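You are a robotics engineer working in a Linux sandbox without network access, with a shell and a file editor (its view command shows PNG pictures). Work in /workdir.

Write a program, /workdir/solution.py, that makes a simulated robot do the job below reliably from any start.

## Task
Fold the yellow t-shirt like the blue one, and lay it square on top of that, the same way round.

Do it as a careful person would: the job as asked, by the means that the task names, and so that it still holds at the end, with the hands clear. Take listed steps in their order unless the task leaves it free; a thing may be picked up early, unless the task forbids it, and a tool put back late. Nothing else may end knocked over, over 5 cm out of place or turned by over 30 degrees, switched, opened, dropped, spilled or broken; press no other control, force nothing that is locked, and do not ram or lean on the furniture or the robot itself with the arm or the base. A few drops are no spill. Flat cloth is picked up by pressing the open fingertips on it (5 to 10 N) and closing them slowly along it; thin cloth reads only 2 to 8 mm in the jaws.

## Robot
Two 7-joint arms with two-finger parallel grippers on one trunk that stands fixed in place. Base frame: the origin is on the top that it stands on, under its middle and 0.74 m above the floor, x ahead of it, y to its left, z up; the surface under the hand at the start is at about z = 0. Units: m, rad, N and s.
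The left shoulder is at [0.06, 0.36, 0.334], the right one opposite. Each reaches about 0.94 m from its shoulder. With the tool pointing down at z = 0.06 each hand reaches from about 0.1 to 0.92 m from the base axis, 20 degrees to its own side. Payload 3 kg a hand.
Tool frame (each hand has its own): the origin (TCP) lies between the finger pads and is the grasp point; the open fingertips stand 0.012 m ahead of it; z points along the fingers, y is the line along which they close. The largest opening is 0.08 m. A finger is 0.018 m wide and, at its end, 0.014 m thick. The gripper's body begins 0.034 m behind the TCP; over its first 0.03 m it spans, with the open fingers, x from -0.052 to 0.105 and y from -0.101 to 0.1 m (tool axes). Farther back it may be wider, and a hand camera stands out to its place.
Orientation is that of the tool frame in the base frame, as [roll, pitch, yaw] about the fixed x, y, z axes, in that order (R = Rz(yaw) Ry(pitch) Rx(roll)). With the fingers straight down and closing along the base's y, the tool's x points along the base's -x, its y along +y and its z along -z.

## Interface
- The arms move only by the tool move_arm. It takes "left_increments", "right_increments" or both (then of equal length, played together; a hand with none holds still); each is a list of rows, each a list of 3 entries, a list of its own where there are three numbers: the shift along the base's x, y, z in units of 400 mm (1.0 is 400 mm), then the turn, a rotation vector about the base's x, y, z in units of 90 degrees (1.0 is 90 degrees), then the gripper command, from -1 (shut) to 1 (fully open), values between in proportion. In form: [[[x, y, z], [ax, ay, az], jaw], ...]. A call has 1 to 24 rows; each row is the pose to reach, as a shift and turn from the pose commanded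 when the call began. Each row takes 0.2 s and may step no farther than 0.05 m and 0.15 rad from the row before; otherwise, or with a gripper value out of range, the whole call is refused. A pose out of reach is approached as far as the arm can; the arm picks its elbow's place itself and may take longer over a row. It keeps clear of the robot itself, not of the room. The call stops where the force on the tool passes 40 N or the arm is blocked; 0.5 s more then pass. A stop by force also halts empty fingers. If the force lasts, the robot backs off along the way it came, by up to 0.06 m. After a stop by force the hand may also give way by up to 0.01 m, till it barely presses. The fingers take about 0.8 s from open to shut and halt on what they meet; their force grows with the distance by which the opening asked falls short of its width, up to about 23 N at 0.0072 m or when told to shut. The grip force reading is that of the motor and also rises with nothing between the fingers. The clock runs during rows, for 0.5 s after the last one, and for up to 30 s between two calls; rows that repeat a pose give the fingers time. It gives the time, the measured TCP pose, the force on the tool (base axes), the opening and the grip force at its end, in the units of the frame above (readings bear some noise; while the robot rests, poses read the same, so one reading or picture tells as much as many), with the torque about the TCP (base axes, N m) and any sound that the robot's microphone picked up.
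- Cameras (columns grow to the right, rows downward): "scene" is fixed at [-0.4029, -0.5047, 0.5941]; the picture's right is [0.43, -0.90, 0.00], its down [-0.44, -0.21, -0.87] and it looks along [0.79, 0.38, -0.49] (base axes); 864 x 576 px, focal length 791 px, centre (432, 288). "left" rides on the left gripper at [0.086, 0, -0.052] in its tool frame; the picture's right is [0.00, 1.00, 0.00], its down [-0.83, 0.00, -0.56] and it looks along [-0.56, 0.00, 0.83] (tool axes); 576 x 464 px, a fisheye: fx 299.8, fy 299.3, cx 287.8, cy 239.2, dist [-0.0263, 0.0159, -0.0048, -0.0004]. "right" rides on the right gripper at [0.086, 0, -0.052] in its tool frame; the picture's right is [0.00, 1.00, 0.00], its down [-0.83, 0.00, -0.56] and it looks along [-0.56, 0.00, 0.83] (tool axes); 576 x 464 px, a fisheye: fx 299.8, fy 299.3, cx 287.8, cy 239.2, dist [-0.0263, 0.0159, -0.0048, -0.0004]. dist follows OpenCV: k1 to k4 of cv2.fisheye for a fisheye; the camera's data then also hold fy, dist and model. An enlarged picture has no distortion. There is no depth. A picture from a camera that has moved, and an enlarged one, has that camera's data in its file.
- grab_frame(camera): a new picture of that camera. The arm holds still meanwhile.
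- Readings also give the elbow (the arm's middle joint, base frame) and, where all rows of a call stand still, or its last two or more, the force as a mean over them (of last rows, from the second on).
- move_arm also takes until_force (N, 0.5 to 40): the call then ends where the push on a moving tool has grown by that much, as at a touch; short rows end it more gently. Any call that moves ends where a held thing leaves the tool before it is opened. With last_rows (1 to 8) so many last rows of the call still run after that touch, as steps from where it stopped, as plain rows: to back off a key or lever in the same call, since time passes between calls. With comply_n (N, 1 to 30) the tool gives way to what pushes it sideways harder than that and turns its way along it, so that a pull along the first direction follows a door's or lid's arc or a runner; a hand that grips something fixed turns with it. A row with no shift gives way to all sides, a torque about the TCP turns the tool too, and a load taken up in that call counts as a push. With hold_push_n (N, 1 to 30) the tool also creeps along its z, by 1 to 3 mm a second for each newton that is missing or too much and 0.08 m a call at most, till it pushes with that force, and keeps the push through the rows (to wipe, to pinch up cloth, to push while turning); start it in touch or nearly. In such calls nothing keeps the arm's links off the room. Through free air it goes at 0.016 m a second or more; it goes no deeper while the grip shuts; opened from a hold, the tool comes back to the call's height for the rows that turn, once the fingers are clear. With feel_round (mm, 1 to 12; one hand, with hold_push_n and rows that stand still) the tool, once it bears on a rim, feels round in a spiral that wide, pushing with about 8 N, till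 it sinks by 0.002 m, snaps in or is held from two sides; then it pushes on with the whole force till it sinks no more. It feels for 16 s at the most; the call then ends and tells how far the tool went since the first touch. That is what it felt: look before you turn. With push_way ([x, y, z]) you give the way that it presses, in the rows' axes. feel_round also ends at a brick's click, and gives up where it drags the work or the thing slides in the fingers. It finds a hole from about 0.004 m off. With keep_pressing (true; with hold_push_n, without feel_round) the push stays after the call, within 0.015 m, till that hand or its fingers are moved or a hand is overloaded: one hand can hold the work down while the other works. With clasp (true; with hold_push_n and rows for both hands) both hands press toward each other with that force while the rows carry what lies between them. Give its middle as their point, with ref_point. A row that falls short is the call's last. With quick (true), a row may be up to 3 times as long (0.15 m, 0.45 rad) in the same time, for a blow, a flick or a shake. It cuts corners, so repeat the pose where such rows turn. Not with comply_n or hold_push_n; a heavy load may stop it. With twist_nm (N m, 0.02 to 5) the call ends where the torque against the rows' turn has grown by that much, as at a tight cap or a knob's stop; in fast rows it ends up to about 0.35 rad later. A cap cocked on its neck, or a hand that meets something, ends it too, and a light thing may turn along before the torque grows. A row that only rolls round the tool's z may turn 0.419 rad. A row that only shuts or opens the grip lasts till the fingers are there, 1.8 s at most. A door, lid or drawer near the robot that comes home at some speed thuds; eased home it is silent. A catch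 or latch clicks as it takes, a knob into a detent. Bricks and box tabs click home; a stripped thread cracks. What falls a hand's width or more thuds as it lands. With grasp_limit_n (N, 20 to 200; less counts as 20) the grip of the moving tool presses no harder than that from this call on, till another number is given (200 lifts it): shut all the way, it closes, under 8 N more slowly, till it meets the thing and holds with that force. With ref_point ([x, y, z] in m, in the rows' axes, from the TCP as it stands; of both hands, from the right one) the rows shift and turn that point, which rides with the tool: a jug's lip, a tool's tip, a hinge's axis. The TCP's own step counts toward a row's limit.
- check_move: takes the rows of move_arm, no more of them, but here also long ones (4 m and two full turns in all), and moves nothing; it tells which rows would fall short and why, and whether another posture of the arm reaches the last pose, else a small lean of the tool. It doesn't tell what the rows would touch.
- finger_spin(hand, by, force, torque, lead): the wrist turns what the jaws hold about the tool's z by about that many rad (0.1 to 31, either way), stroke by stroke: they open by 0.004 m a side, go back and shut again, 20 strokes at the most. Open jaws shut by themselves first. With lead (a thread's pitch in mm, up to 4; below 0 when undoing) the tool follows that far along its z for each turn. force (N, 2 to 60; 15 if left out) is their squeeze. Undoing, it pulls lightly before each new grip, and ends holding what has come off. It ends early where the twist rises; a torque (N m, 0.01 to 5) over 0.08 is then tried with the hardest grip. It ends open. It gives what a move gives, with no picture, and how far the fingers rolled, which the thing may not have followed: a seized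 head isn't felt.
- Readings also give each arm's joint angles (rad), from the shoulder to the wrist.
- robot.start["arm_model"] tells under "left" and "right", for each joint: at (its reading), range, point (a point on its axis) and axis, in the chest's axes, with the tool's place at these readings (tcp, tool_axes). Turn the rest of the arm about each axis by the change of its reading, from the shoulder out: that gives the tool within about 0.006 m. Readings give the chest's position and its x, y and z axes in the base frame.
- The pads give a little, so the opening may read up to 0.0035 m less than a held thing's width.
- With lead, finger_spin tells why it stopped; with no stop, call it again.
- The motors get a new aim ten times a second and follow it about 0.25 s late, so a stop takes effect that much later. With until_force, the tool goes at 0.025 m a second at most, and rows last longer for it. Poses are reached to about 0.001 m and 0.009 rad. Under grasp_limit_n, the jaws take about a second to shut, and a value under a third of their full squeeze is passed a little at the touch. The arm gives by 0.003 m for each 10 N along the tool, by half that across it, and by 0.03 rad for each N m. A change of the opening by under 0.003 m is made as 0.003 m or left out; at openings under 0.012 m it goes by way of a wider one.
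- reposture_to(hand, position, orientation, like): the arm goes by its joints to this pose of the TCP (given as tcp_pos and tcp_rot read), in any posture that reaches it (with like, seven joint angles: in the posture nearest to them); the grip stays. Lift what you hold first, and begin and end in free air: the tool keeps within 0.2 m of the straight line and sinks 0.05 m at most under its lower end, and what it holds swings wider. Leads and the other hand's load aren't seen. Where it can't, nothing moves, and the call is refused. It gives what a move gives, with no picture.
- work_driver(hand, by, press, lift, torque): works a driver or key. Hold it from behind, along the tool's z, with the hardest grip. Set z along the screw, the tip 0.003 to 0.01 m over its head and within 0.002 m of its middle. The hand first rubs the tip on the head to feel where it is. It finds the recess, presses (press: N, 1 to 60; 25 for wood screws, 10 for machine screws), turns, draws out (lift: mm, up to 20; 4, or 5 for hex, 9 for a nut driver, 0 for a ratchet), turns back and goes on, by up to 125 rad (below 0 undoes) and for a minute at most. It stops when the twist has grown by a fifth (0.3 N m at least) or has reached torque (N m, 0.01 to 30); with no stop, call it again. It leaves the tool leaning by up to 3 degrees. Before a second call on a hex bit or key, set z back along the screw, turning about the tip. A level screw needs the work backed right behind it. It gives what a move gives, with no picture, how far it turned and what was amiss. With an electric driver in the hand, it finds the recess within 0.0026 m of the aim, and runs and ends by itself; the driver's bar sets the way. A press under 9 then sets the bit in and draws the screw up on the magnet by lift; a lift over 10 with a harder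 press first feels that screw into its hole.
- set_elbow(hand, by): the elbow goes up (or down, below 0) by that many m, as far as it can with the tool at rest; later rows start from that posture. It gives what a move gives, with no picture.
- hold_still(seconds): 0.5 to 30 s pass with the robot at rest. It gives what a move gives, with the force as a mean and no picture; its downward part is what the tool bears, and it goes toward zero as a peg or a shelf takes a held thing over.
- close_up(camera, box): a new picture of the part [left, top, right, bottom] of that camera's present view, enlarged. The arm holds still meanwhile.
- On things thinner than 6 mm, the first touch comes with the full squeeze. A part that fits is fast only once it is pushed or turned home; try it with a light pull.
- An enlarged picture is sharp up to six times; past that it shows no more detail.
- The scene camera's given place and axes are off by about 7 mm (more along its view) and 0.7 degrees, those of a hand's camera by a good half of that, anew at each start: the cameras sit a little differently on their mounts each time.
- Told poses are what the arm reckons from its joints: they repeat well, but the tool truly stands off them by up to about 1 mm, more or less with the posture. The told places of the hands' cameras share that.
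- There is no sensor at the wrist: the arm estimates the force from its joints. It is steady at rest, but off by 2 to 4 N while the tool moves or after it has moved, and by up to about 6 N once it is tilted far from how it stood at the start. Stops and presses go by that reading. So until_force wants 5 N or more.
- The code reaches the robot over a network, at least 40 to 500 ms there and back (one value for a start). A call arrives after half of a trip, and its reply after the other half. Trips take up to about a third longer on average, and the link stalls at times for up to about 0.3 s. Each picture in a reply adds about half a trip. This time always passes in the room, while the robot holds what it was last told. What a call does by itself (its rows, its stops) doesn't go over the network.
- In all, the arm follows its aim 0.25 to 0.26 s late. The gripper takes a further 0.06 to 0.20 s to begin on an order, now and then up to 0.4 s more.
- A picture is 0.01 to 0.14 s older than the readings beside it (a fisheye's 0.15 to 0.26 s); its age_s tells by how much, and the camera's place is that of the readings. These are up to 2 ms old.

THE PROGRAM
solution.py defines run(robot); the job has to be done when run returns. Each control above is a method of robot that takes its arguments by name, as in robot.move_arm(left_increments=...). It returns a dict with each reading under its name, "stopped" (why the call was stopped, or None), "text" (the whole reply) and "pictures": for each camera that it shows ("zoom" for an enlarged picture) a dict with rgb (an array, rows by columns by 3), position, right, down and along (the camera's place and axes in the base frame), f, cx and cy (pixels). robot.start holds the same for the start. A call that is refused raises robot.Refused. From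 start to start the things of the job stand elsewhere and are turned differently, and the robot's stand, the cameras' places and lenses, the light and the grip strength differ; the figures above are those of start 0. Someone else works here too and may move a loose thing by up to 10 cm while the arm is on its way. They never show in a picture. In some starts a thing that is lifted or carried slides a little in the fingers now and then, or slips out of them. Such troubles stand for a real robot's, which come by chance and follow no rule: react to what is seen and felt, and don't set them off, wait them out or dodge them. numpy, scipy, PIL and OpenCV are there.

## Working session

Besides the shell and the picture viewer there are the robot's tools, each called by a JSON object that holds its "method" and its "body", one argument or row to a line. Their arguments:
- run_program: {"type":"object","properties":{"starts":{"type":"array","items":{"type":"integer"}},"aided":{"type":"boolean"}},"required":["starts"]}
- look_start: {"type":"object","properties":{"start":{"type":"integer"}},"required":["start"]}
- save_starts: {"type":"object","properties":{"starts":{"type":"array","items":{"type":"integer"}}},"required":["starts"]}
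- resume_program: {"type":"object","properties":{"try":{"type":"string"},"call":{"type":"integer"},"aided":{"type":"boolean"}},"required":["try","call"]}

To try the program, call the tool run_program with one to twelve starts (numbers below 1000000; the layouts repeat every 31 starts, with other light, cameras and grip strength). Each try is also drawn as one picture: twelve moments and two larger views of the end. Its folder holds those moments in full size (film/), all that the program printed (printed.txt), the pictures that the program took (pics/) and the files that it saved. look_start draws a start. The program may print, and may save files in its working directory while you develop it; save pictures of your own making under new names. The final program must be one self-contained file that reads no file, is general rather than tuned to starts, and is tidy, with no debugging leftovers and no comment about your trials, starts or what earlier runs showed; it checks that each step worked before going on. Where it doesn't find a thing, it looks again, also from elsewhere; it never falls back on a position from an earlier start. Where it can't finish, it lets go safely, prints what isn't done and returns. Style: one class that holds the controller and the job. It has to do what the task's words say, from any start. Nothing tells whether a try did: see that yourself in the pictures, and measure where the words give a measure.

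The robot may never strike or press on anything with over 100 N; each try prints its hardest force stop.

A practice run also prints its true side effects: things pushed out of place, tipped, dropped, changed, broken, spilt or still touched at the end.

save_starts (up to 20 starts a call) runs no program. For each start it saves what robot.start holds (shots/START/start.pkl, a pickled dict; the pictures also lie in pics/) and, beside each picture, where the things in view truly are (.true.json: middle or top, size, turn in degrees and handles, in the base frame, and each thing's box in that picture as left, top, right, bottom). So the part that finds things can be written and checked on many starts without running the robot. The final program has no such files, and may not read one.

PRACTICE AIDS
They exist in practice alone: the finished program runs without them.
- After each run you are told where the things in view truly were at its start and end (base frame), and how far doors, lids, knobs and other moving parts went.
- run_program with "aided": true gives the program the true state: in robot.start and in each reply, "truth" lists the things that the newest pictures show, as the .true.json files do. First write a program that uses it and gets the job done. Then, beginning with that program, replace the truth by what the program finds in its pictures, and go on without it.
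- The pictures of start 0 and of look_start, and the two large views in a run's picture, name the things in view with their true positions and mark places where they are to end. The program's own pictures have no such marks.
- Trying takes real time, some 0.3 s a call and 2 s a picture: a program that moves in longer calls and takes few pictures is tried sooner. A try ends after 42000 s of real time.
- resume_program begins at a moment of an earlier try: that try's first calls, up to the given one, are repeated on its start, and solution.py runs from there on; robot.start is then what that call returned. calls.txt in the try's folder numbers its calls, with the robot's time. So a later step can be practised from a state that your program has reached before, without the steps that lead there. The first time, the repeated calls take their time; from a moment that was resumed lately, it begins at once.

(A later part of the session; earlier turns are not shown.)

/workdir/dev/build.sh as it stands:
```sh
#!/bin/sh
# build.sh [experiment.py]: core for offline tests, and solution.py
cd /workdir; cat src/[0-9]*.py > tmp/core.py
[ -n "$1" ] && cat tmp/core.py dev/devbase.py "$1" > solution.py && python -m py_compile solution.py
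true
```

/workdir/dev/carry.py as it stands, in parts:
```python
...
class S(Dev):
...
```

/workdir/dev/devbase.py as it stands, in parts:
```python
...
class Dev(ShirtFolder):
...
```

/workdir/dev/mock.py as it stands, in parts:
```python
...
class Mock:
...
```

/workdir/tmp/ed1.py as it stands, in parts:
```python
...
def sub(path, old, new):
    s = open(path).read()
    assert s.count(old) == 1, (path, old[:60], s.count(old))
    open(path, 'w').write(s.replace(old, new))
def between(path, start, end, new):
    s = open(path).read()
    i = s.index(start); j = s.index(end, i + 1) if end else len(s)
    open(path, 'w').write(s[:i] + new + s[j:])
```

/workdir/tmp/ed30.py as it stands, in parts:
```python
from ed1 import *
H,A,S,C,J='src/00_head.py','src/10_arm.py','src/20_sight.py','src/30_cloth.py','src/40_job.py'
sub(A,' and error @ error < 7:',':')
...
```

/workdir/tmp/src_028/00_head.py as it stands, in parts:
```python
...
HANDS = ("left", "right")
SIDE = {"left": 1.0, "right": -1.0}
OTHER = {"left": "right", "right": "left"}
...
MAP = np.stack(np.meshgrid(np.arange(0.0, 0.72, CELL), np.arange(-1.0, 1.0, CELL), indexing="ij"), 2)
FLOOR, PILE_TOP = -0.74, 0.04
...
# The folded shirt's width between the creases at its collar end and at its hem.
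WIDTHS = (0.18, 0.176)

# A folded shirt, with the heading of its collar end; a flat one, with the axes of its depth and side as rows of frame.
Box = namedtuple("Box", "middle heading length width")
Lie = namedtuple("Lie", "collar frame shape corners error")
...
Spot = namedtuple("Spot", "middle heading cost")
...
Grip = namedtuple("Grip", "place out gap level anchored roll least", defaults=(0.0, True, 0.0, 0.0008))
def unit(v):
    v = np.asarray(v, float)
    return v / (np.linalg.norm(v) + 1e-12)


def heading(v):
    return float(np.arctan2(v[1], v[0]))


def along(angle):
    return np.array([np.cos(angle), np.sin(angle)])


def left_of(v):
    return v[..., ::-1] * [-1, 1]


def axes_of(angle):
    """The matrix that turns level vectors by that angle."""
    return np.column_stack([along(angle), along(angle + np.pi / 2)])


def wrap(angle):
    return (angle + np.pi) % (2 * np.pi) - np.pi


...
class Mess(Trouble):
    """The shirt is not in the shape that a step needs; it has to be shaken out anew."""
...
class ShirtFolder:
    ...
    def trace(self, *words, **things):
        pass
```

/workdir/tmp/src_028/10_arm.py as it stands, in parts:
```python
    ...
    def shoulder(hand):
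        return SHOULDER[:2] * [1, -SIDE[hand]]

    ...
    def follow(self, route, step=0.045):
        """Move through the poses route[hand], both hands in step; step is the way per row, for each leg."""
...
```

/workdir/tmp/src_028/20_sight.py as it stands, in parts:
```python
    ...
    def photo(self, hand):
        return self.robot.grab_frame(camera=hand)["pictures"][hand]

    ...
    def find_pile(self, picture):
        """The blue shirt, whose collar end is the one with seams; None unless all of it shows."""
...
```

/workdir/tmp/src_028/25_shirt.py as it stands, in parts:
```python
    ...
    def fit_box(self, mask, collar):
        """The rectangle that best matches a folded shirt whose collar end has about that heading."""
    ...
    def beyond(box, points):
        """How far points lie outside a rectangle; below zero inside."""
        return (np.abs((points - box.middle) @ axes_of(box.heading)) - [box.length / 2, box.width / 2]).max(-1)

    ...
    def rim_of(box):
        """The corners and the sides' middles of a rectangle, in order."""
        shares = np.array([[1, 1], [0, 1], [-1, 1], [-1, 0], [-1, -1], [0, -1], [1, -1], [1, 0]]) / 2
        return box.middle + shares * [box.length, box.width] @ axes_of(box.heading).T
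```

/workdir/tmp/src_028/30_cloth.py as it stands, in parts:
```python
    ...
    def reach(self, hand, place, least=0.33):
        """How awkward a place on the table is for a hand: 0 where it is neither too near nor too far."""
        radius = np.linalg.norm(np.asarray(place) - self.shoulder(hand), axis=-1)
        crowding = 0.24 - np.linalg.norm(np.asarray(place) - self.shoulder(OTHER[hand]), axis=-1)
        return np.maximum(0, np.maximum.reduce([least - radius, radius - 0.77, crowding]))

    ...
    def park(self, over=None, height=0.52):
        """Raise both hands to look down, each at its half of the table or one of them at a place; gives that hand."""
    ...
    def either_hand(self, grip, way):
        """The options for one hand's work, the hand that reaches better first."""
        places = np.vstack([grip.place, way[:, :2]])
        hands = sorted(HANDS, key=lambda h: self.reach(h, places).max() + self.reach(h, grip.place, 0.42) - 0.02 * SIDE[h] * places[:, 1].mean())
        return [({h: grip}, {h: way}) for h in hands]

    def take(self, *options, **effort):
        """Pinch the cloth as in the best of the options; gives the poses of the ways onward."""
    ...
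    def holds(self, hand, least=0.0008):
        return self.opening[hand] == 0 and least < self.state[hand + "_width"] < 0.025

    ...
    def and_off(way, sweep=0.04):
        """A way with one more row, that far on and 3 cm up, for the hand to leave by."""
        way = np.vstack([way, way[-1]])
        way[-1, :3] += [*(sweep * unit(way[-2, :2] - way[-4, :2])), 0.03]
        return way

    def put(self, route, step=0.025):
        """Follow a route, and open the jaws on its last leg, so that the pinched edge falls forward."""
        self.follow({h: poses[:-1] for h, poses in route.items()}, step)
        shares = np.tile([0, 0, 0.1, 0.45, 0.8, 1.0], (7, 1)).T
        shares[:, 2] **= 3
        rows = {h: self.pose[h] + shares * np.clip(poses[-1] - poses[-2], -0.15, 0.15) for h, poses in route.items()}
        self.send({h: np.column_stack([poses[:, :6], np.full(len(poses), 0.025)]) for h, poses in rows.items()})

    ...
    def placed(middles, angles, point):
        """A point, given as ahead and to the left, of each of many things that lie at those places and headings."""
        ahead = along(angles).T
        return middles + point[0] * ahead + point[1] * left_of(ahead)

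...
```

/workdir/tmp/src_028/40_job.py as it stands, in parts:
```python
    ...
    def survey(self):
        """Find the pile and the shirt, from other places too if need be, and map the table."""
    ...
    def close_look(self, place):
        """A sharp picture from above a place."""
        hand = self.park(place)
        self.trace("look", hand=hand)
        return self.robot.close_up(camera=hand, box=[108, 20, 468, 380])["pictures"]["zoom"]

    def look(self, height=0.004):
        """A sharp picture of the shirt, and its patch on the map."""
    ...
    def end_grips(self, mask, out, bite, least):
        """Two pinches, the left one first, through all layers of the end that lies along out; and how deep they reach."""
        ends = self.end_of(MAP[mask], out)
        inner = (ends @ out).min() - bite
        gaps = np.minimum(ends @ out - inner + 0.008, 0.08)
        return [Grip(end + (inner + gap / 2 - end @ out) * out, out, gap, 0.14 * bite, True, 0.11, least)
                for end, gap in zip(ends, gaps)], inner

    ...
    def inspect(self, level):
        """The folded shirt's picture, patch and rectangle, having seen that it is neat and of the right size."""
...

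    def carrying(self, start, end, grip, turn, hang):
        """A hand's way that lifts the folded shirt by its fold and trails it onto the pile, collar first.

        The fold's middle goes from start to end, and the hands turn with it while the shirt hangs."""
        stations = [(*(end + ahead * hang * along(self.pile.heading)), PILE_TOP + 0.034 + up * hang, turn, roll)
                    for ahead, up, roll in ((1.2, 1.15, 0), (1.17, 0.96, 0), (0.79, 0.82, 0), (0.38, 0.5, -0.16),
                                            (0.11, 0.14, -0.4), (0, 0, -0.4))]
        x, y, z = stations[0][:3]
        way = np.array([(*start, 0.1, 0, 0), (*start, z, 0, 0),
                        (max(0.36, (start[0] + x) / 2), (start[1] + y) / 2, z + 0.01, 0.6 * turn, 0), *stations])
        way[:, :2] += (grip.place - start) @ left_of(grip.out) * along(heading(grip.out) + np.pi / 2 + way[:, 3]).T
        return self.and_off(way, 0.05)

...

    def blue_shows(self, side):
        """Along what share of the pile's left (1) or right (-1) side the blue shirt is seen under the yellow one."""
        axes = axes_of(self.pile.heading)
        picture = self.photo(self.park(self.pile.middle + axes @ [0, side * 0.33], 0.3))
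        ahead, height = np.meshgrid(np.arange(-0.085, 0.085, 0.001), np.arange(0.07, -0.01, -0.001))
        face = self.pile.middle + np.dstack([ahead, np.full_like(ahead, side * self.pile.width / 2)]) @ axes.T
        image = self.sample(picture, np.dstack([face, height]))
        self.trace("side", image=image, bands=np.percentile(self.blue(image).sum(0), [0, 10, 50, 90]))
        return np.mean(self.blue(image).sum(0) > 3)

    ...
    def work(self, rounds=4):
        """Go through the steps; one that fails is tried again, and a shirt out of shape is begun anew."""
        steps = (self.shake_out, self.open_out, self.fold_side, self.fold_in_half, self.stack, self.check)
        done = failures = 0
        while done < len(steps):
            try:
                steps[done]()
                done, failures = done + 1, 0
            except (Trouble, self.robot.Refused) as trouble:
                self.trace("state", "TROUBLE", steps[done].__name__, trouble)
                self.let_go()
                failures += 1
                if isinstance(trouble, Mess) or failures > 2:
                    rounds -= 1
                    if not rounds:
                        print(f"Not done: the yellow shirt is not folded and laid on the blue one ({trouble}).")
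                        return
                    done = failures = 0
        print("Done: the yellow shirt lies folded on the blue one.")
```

View /workdir/runs/018_start17/film.png

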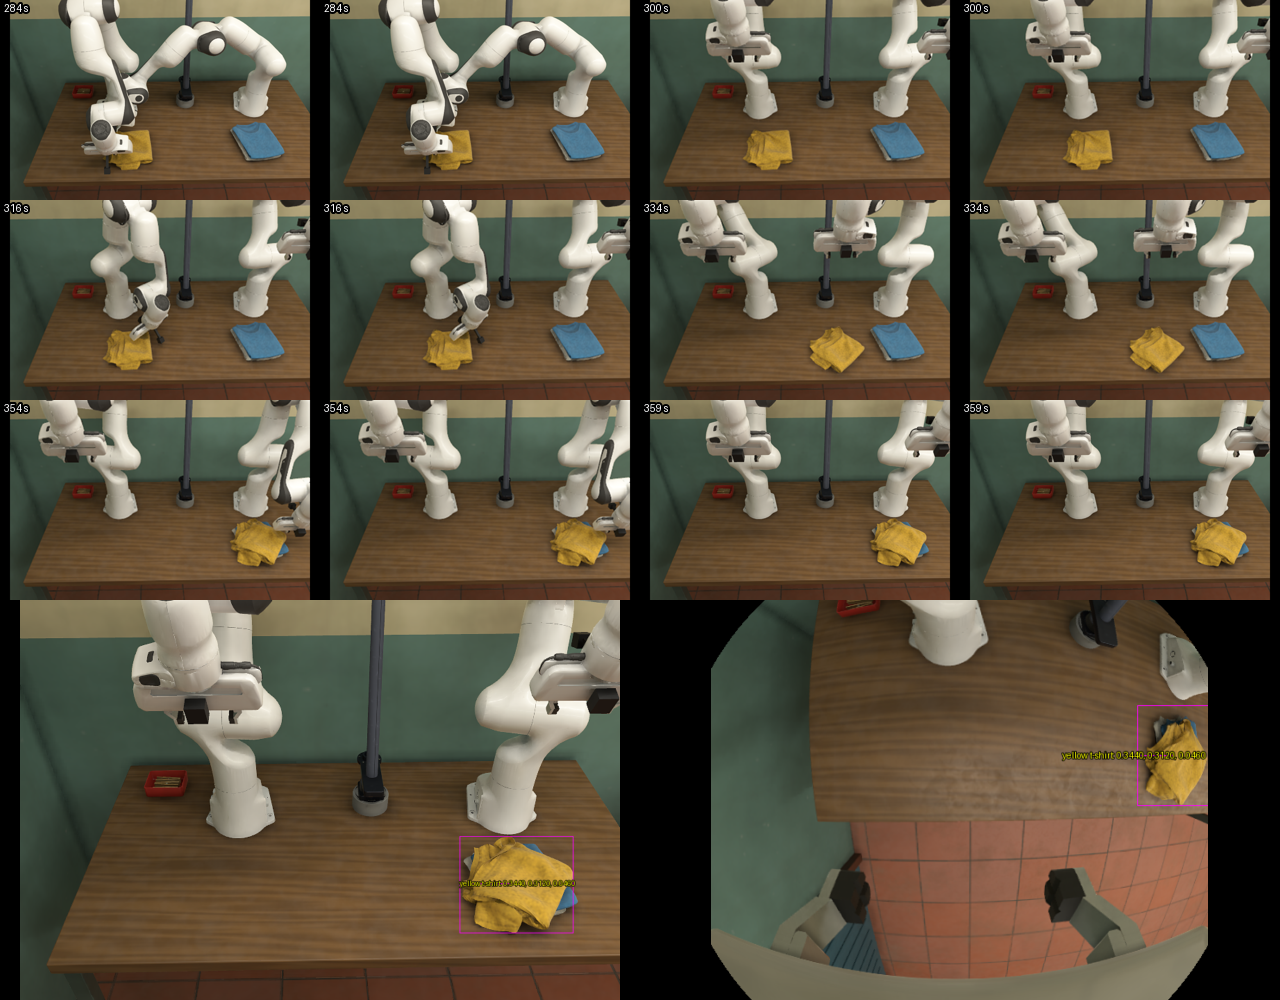

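```bash
cd /workdir; cat tmp/ed1.py; cat > tmp/p1.py <<'EOF'
from ed1 import *
J='src/40_job.py'
between(J,'    def carrying(self','    def blue_shows(', '''    def staging(self, end, half, hang):
        """Spots where both hands can lay the folded shirt's fold, and the hand that then draws it home by its corner.

        The fold's middle is to come to end. A shirt drawn by a corner swings in behind it, as a trailer does."""
        length, swing = (g.ravel() for g in np.meshgrid(np.arange(0, 0.41, 0.02), np.arange(-1.0, 1.01, 0.1)))
        unswung = 2 * np.arctan(np.tan(swing / 2) * np.exp(-length / TRAILER))
        angle, found = self.pile.heading + swing - unswung, []
        sides = {h: SIDE[h] * half * np.sign(np.cos(self.pile.heading)) for h in HANDS}
        for lead in HANDS:
            goal = end + axes_of(self.pile.heading) @ [0, sides[lead]]
            corners = goal + length[:, None] * along(heading(self.pile.middle - goal) - unswung).T
            middles = self.placed(corners, angle, (0, -sides[lead]))
            cost = 0.03 * (length > 0) + 0.1 * length + 0.02 * swing ** 2 + self.reach(lead, goal, 0.24)
            for h in HANDS:
                low, high = (self.placed(middles, angle, (ahead, sides[h])) for ahead in (0, 1.2 * hang))
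                cost += self.reach(h, low, 0.3) + self.reach(h, high, 0.2) + np.maximum(0, high[:, 0] - self.walls[1] + 0.05)
                cost += np.maximum(0, high[:, 0] - self.table[0])
            for best in np.argsort(cost)[[0, 12]]:
                found.append((Spot(middles[best], angle[best], cost[best]), lead))
        return sorted(found, key=lambda option: option[0].cost)

    def carrying(self, grips, start, spot, lead, end, hang):
        """The hands' ways that lift the folded shirt by its fold, trail it down at a spot and draw it on to the pile.

        The fold's middle goes from start by that spot to end, and the hands turn with it while the shirt hangs."""
        out, ahead = grips[lead].out, along(spot.heading)
        turn, rest = wrap(spot.heading - heading(out)), wrap(self.pile.heading - spot.heading)
        level = PILE_TOP * (self.beyond(self.pile, spot.middle + 0.85 * hang * ahead) < 0)
        stations = [(*(spot.middle + outward * hang * ahead), PILE_TOP + 0.034 + up * (hang + level - PILE_TOP), turn, roll)
                    for outward, up, roll in ((1.2, 1.15, 0), (1.17, 0.96, 0), (0.79, 0.82, 0), (0.38, 0.5, -0.16),
                                              (0.11, 0.14, -0.4), (0, 0, -0.4))]
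        x, y, z = stations[0][:3]
        middle = np.array([(*start, 0.1, 0, 0), (*start, z, 0, 0),
                           (max(0.36, (start[0] + x) / 2), (start[1] + y) / 2, z + 0.01, 0.6 * turn, 0), *stations,
                           (*end, stations[-1][2], turn + rest, -0.4)])
        ways = {}
        for h, grip in grips.items():
            way = middle.copy()
            way[:, :2] += (grip.place - start) @ left_of(out) * along(heading(out) + np.pi / 2 + way[:, 3]).T
            laid, home = way[-2:]
            if h == lead:
                halfway = laid + (home - laid) * [0.5, 0.5, 0, 0.7, 0]
                after = [laid, laid, halfway, home, home + [*(-0.05 * along(self.pile.heading)), 0.03, 0, 0]]
            else:
                away = laid + [0, 0.08 * SIDE[h], 0.16, 0, 0.4]
                away[:2] += unit(away[:2] - self.shoulder(h)) * max(0, 0.36 - np.linalg.norm(away[:2] - self.shoulder(h)))
                after = [laid + [*(-0.05 * ahead), 0.03, 0, 0]] + [away] * 4
            ways[h] = np.vstack([way[:-1], after])
        return ways

    def stack(self):
        """Lift the folded shirt by its fold, with both hands, and lay it on the pile with its collar up."""
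        self.survey()
        self.pile = self.find_pile(self.close_look(self.pile.middle)) or self.pile
        _, mask, box = self.inspect(0.0)
        out, ahead = -along(box.heading), along(self.pile.heading)
        pair, inner = self.end_grips(mask, out, 0.028, 0.003)
        start = box.middle + (inner - box.middle @ out) * out
        hang = inner - np.percentile(MAP[mask] @ out, 0.1)
        end = self.pile.middle - (hang / 2 - 0.001) * ahead
        grips = dict(zip(HANDS, pair[::int(np.sign(ahead[0]))]))
        options = self.staging(end, (pair[0].place - pair[1].place) @ left_of(out) / 2, hang)[:3]
        self.trace("carry", hang=hang, gaps=np.array([g.gap for g in pair]), points=[g.place for g in pair],
                   options=[(np.round(s.middle - end, 2).tolist(), round(s.heading - self.pile.heading, 2), round(s.cost, 3), h) for s, h in options])
        route = self.take(*((grips, self.carrying(grips, start, *option, end, hang)) for option in options), easy=7.0, patience=8)
        lead = min(HANDS, key=lambda h: route[h][-2, 2])
        self.trace("folding", lead=lead, drawn=route[lead][-2, :2] - route[lead][8, :2], pile=np.hstack(self.pile), end=np.array([route[h][8, 3:6] for h in HANDS]).ravel())
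        self.follow({h: poses[:4] for h, poses in route.items()}, 0.028)
        self.trace("film")
        if not all(self.holds(h) for h in HANDS):
            raise Mess("the folded shirt slipped from the fingers")
        self.shirt_at, self.collar = self.pile.middle, self.pile.heading
        self.follow({h: poses[4:9] for h, poses in route.items()}, 0.02)
        self.put({OTHER[lead]: route[OTHER[lead]][8:10]})
        self.follow({h: poses[10:11] for h, poses in route.items()})
        self.trace("film")
        self.put({h: poses[11:] for h, poses in route.items()}, 0.02)

    def square_up(self):
        """Draw the shirt by the edge that has to lead, till it lies square on the pile."""
        goal = self.pile.middle + 0.005 * along(self.pile.heading)
        for _ in range(4):
            _, mask = self.look(PILE_TOP + 0.01)
            box = self.fit_box(mask, self.collar)
            shift, turn = goal - box.middle, wrap(self.pile.heading - box.heading)
            self.trace("square", box=np.hstack(box), shift=shift @ axes_of(self.pile.heading), turn=turn, lines=[self.rim_of(box), self.rim_of(self.pile)])
            if np.abs(shift @ axes_of(self.pile.heading)).max() + 0.08 * abs(turn) < 0.016:
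                return
            if np.linalg.norm(shift) > 0.1 or abs(turn) > 0.6:
                break
            out, points = unit(shift), MAP[mask]
            aside = np.clip(-turn * 0.006 / np.linalg.norm(shift), -0.06, 0.06)
            points = points[np.abs((points - box.middle) @ left_of(out) - aside) < 0.006]
            grip = Grip(points[np.argmax(points @ out)] - 0.01 * out, out, 0.036, PILE_TOP + 0.006, True, 0.11, 0.002)
            held = grip.place - 0.018 * out
            home = goal + axes_of(turn) @ (held - box.middle) + 0.006 * out
            way = self.and_off([(*(held + share * (home - held)), PILE_TOP + 0.03, share * turn) for share in (0.1, 0.5, 1.0)])
            self.trace("pull", points=[grip.place, home])
            self.put(self.take(*self.either_hand(grip, way)), 0.015)
            self.collar = self.pile.heading
        raise Mess("the shirt does not lie square on the pile")

''')
sub('src/00_head.py','''WIDTHS = (0.18, 0.176)
''','''WIDTHS = (0.18, 0.176)
# The way over which a folded shirt that is drawn by a corner swings in behind it, but for a third.
TRAILER = 0.17
''')
sub(J,'self.stack, self.check)','self.stack, self.square_up, self.check)')
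EOF
PYTHONPATH=tmp python tmp/p1.py && dev/build.sh dev/e12.py
cat > dev/stage.py <<'EOF'
import sys; sys.path[:0]=['/workdir/dev','/workdir']
from carry import *
for n in map(int,sys.argv[1:]):
    x=S(Mock(n)); x.survey()
    end=x.pile.middle-0.093*along(x.pile.heading)
    print(n,x.pile.middle,round(x.pile.heading,2),x.table[0].round(2),[(np.round(s.middle - end, 2).tolist(), round(float(s.heading - x.pile.heading), 2), round(float(s.cost), 3), h[0]) for s, h in x.staging(end,0.073,0.187)])
EOF
dev/dryall.sh stage
```

```text
import re
def sub(path, old, new):
    s = open(path).read()
    assert s.count(old) == 1, (path, old[:60], s.count(old))
    open(path, 'w').write(s.replace(old, new))
def between(path, start, end, new):
    s = open(path).read()
    i = s.index(start); j = s.index(end, i + 1) if end else len(s)
    open(path, 'w').write(s[:i] + new + s[j:])
0 [ 0.22 -0.6 ] 0.07 0.65 [([0.21, 0.17], 0.41, 0.065, 'r'), ([0.25, 0.2], 0.61, 0.076, 'r'), ([0.0, 0.0], 0.0, 0.407, 'l'), ([0.0, 0.0], 0.0, 0.414, 'l')]
1 [0.28 0.13] -3.0 0.52 [([0.0, 0.0], 0.0, 0.011, 'l'), ([0.0, 0.0], 0.0, 0.011, 'r'), ([0.0, 0.0], 0.0, 0.018, 'l'), ([0.0, 0.0], 0.0, 0.018, 'r')]
2 [0.3 0.3] 2.61 0.51 [([0.0, 0.0], 0.0, 0.157, 'l'), ([0.0, 0.0], 0.0, 0.157, 'r'), ([0.0, 0.0], 0.0, 0.165, 'l'), ([0.0, 0.0], 0.0, 0.165, 'r')]
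3 [0.34 0.12] 3.07 0.51 [([0.0, 0.0], 0.0, 0.0, 'l'), ([0.0, 0.0], 0.0, 0.0, 'r'), ([0.0, 0.0], 0.0, 0.007, 'l'), ([0.0, 0.0], 0.0, 0.007, 'r')]
4 [0.3  0.25] -2.75 0.51 [([-0.09, -0.19], -0.34, 0.055, 'l'), ([-0.13, -0.23], -0.08, 0.058, 'l'), ([0.0, 0.0], 0.0, 0.07, 'r'), ([0.0, 0.0], 0.0, 0.077, 'r')]
5 [0.31 0.24] 3.0 0.51 [([-0.37, -0.2], -0.54, 0.096, 'l'), ([0.0, 0.0], 0.0, 0.106, 'r'), ([0.0, -0.0], 0.0, 0.106, 'l'), ([0.0, 0.0], 0.0, 0.113, 'r')]
6 [ 0.21 -0.15] 0.61 0.66 [([0.17, -0.02], 0.18, 0.07, 'l'), ([0.19, -0.0], -0.14, 0.073, 'l'), ([0.05, 0.14], 0.12, 0.139, 'r'), ([0.06, 0.19], -0.0, 0.141, 'r')]
7 [0.33 0.23] -3.05 0.51 [([0.0, -0.0], 0.0, 0.053, 'r'), ([0.0, 0.0], 0.0, 0.053, 'l'), ([0.0, -0.0], 0.0, 0.06, 'r'), ([0.0, 0.0], 0.0, 0.06, 'l')]
8 [0.26 0.12] -2.92 0.51 [([0.0, -0.0], 0.0, 0.0, 'l'), ([0.0, 0.0], 0.0, 0.0, 'r'), ([0.0, -0.0], 0.0, 0.007, 'l'), ([0.0, 0.0], 0.0, 0.007, 'r')]
9 [0.36 0.29] -3.01 0.51 [([0.0, 0.0], 0.0, 0.045, 'l'), ([0.0, 0.0], 0.0, 0.045, 'r'), ([0.0, 0.0], 0.0, 0.052, 'l'), ([0.0, 0.0], 0.0, 0.052, 'r')]
10 [ 0.16 -0.59] 0.04 0.66 [([0.26, 0.22], 0.26, 0.068, 'r'), ([0.27, 0.21], 0.53, 0.08, 'r'), ([0.0, 0.0], 0.0, 0.355, 'l'), ([0.0, 0.0], 0.0, 0.362, 'l')]
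11 [ 0.29 -0.46] -0.54 0.65 [([0.11, -0.04], 0.58, 0.256, 'r'), ([0.13, -0.01], 0.36, 0.272, 'r'), ([0.01, -0.11], 0.41, 0.338, 'l'), ([0.02, -0.09], 0.18, 0.369, 'l')]
12 [ 0.32 -0.51] 0.56 0.66 [([0.08, 0.23], -0.0, 0.054, 'r'), ([0.1, 0.28], -0.0, 0.06, 'r'), ([0.0, 0.0], 0.0, 0.222, 'l'), ([0.0, 0.0], 0.0, 0.23, 'l')]
13 [ 0.3  -0.22] -0.13 0.66 [([0.12, -0.15], 0.39, 0.055, 'l'), ([0.13, -0.17], 0.67, 0.07, 'l'), ([0.12, 0.07], -0.0, 0.123, 'r'), ([0.12, 0.05], 0.22, 0.126, 'r')]
14 [ 0.28 -0.24] 0.17 0.66 [([0.14, -0.09], 0.18, 0.076, 'l'), ([0.14, -0.1], 0.36, 0.082, 'l'), ([0.12, 0.13], -0.0, 0.144, 'r'), ([0.12, 0.15], -0.26, 0.148, 'r')]
15 [0.29 0.21] 2.8 0.52 [([0.0, 0.0], 0.0, 0.11, 'l'), ([0.0, 0.0], 0.0, 0.11, 'r'), ([0.0, 0.0], 0.0, 0.117, 'l'), ([0.0, 0.0], 0.0, 0.117, 'r')]
16 [0.32 0.32] 3.14 0.51 [([0.0, 0.0], 0.0, 0.136, 'l'), ([0.0, 0.0], 0.0, 0.136, 'r'), ([0.0, 0.0], 0.0, 0.143, 'l'), ([0.0, 0.0], 0.0, 0.143, 'r')]
17 [0.32 0.31] -2.95 0.51 [([-0.29, -0.31], -0.63, 0.082, 'l'), ([-0.25, -0.29], -0.53, 0.095, 'l'), ([0.0, 0.0], 0.0, 0.122, 'r'), ([0.0, 0.0], 0.0, 0.129, 'r')]
18 [0.35 0.23] -3.01 0.51 [([0.0, 0.0], 0.0, 0.034, 'l'), ([0.0, 0.0], 0.0, 0.034, 'r'), ([0.0, 0.0], 0.0, 0.041, 'l'), ([0.0, 0.0], 0.0, 0.041, 'r')]
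19 [ 0.19 -0.15] 0.46 0.6 [([0.2, -0.05], 0.21, 0.056, 'l'), ([0.2, -0.04], 0.07, 0.064, 'l'), ([0.08, 0.16], -0.0, 0.156, 'r'), ([0.07, 0.18], -0.26, 0.159, 'r')]
20 [ 0.25 -0.5 ] 0.31 0.66 [([0.17, 0.24], 0.08, 0.06, 'r'), ([0.17, 0.25], -0.0, 0.064, 'r'), ([0.04, -0.02], 0.02, 0.28, 'l'), ([0.04, -0.01], -0.02, 0.288, 'l')]
21 [0.22 0.16] 3.09 0.51 [([-0.19, -0.14], -0.36, 0.057, 'l'), ([-0.17, -0.13], -0.21, 0.068, 'l'), ([0.0, 0.0], 0.0, 0.086, 'r'), ([0.0, 0.0], 0.0, 0.093, 'r')]
22 [0.28 0.23] 3.04 0.51 [([-0.36, -0.22], -0.63, 0.082, 'l'), ([-0.34, -0.21], 0.0, 0.094, 'l'), ([0.0, 0.0], 0.0, 0.137, 'r'), ([0.0, 0.0], 0.0, 0.145, 'r')]
23 [0.25 0.17] 2.7 0.51 [([-0.42, -0.08], -0.63, 0.088, 'l'), ([-0.42, -0.08], -0.72, 0.101, 'l'), ([0.0, 0.0], 0.0, 0.114, 'r'), ([0.0, 0.0], 0.0, 0.121, 'r')]
24 [0.3  0.18] -2.59 0.52 [([0.0, 0.0], 0.0, 0.007, 'l'), ([0.0, 0.0], 0.0, 0.007, 'r'), ([0.0, 0.0], 0.0, 0.014, 'l'), ([0.0, 0.0], 0.0, 0.014, 'r')]
25 [0.22 0.17] 2.61 0.47 [([-0.42, -0.05], -0.63, 0.098, 'l'), ([-0.39, -0.05], -0.27, 0.111, 'l'), ([0.0, 0.0], 0.0, 0.145, 'r'), ([0.0, 0.0], 0.0, 0.152, 'r')]
26 [ 0.31 -0.33] 0.31 0.66 [([0.1, 0.15], -0.0, 0.088, 'r'), ([0.1, 0.13], 0.26, 0.091, 'r'), ([0.09, -0.03], -0.0, 0.12, 'l'), ([0.1, -0.05], 0.13, 0.13, 'l')]
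27 [0.28 0.18] 3.09 0.51 [([-0.2, -0.15], -0.3, 0.057, 'l'), ([0.0, 0.0], 0.0, 0.063, 'r'), ([0.0, 0.0], 0.0, 0.063, 'l'), ([0.0, 0.0], 0.0, 0.07, 'r')]
28 [ 0.28 -0.54] -0.23 0.66 [([0.18, 0.03], 0.74, 0.188, 'r'), ([0.16, 0.05], 0.41, 0.201, 'r'), ([0.0, 0.0], 0.0, 0.341, 'l'), ([0.0, 0.0], 0.0, 0.348, 'l')]
29 [0.23 0.07] 2.59 0.51 [([0.0, 0.0], 0.0, 0.014, 'l'), ([0.0, 0.0], 0.0, 0.014, 'r'), ([0.0, 0.0], 0.0, 0.021, 'l'), ([0.0, 0.0], 0.0, 0.021, 'r')]
30 [0.36 0.3 ] -2.96 0.51 [([0.0, 0.0], 0.0, 0.047, 'l'), ([0.0, 0.0], 0.0, 0.047, 'r'), ([0.0, 0.0], 0.0, 0.054, 'l'), ([0.0, 0.0], 0.0, 0.054, 'r')]
```

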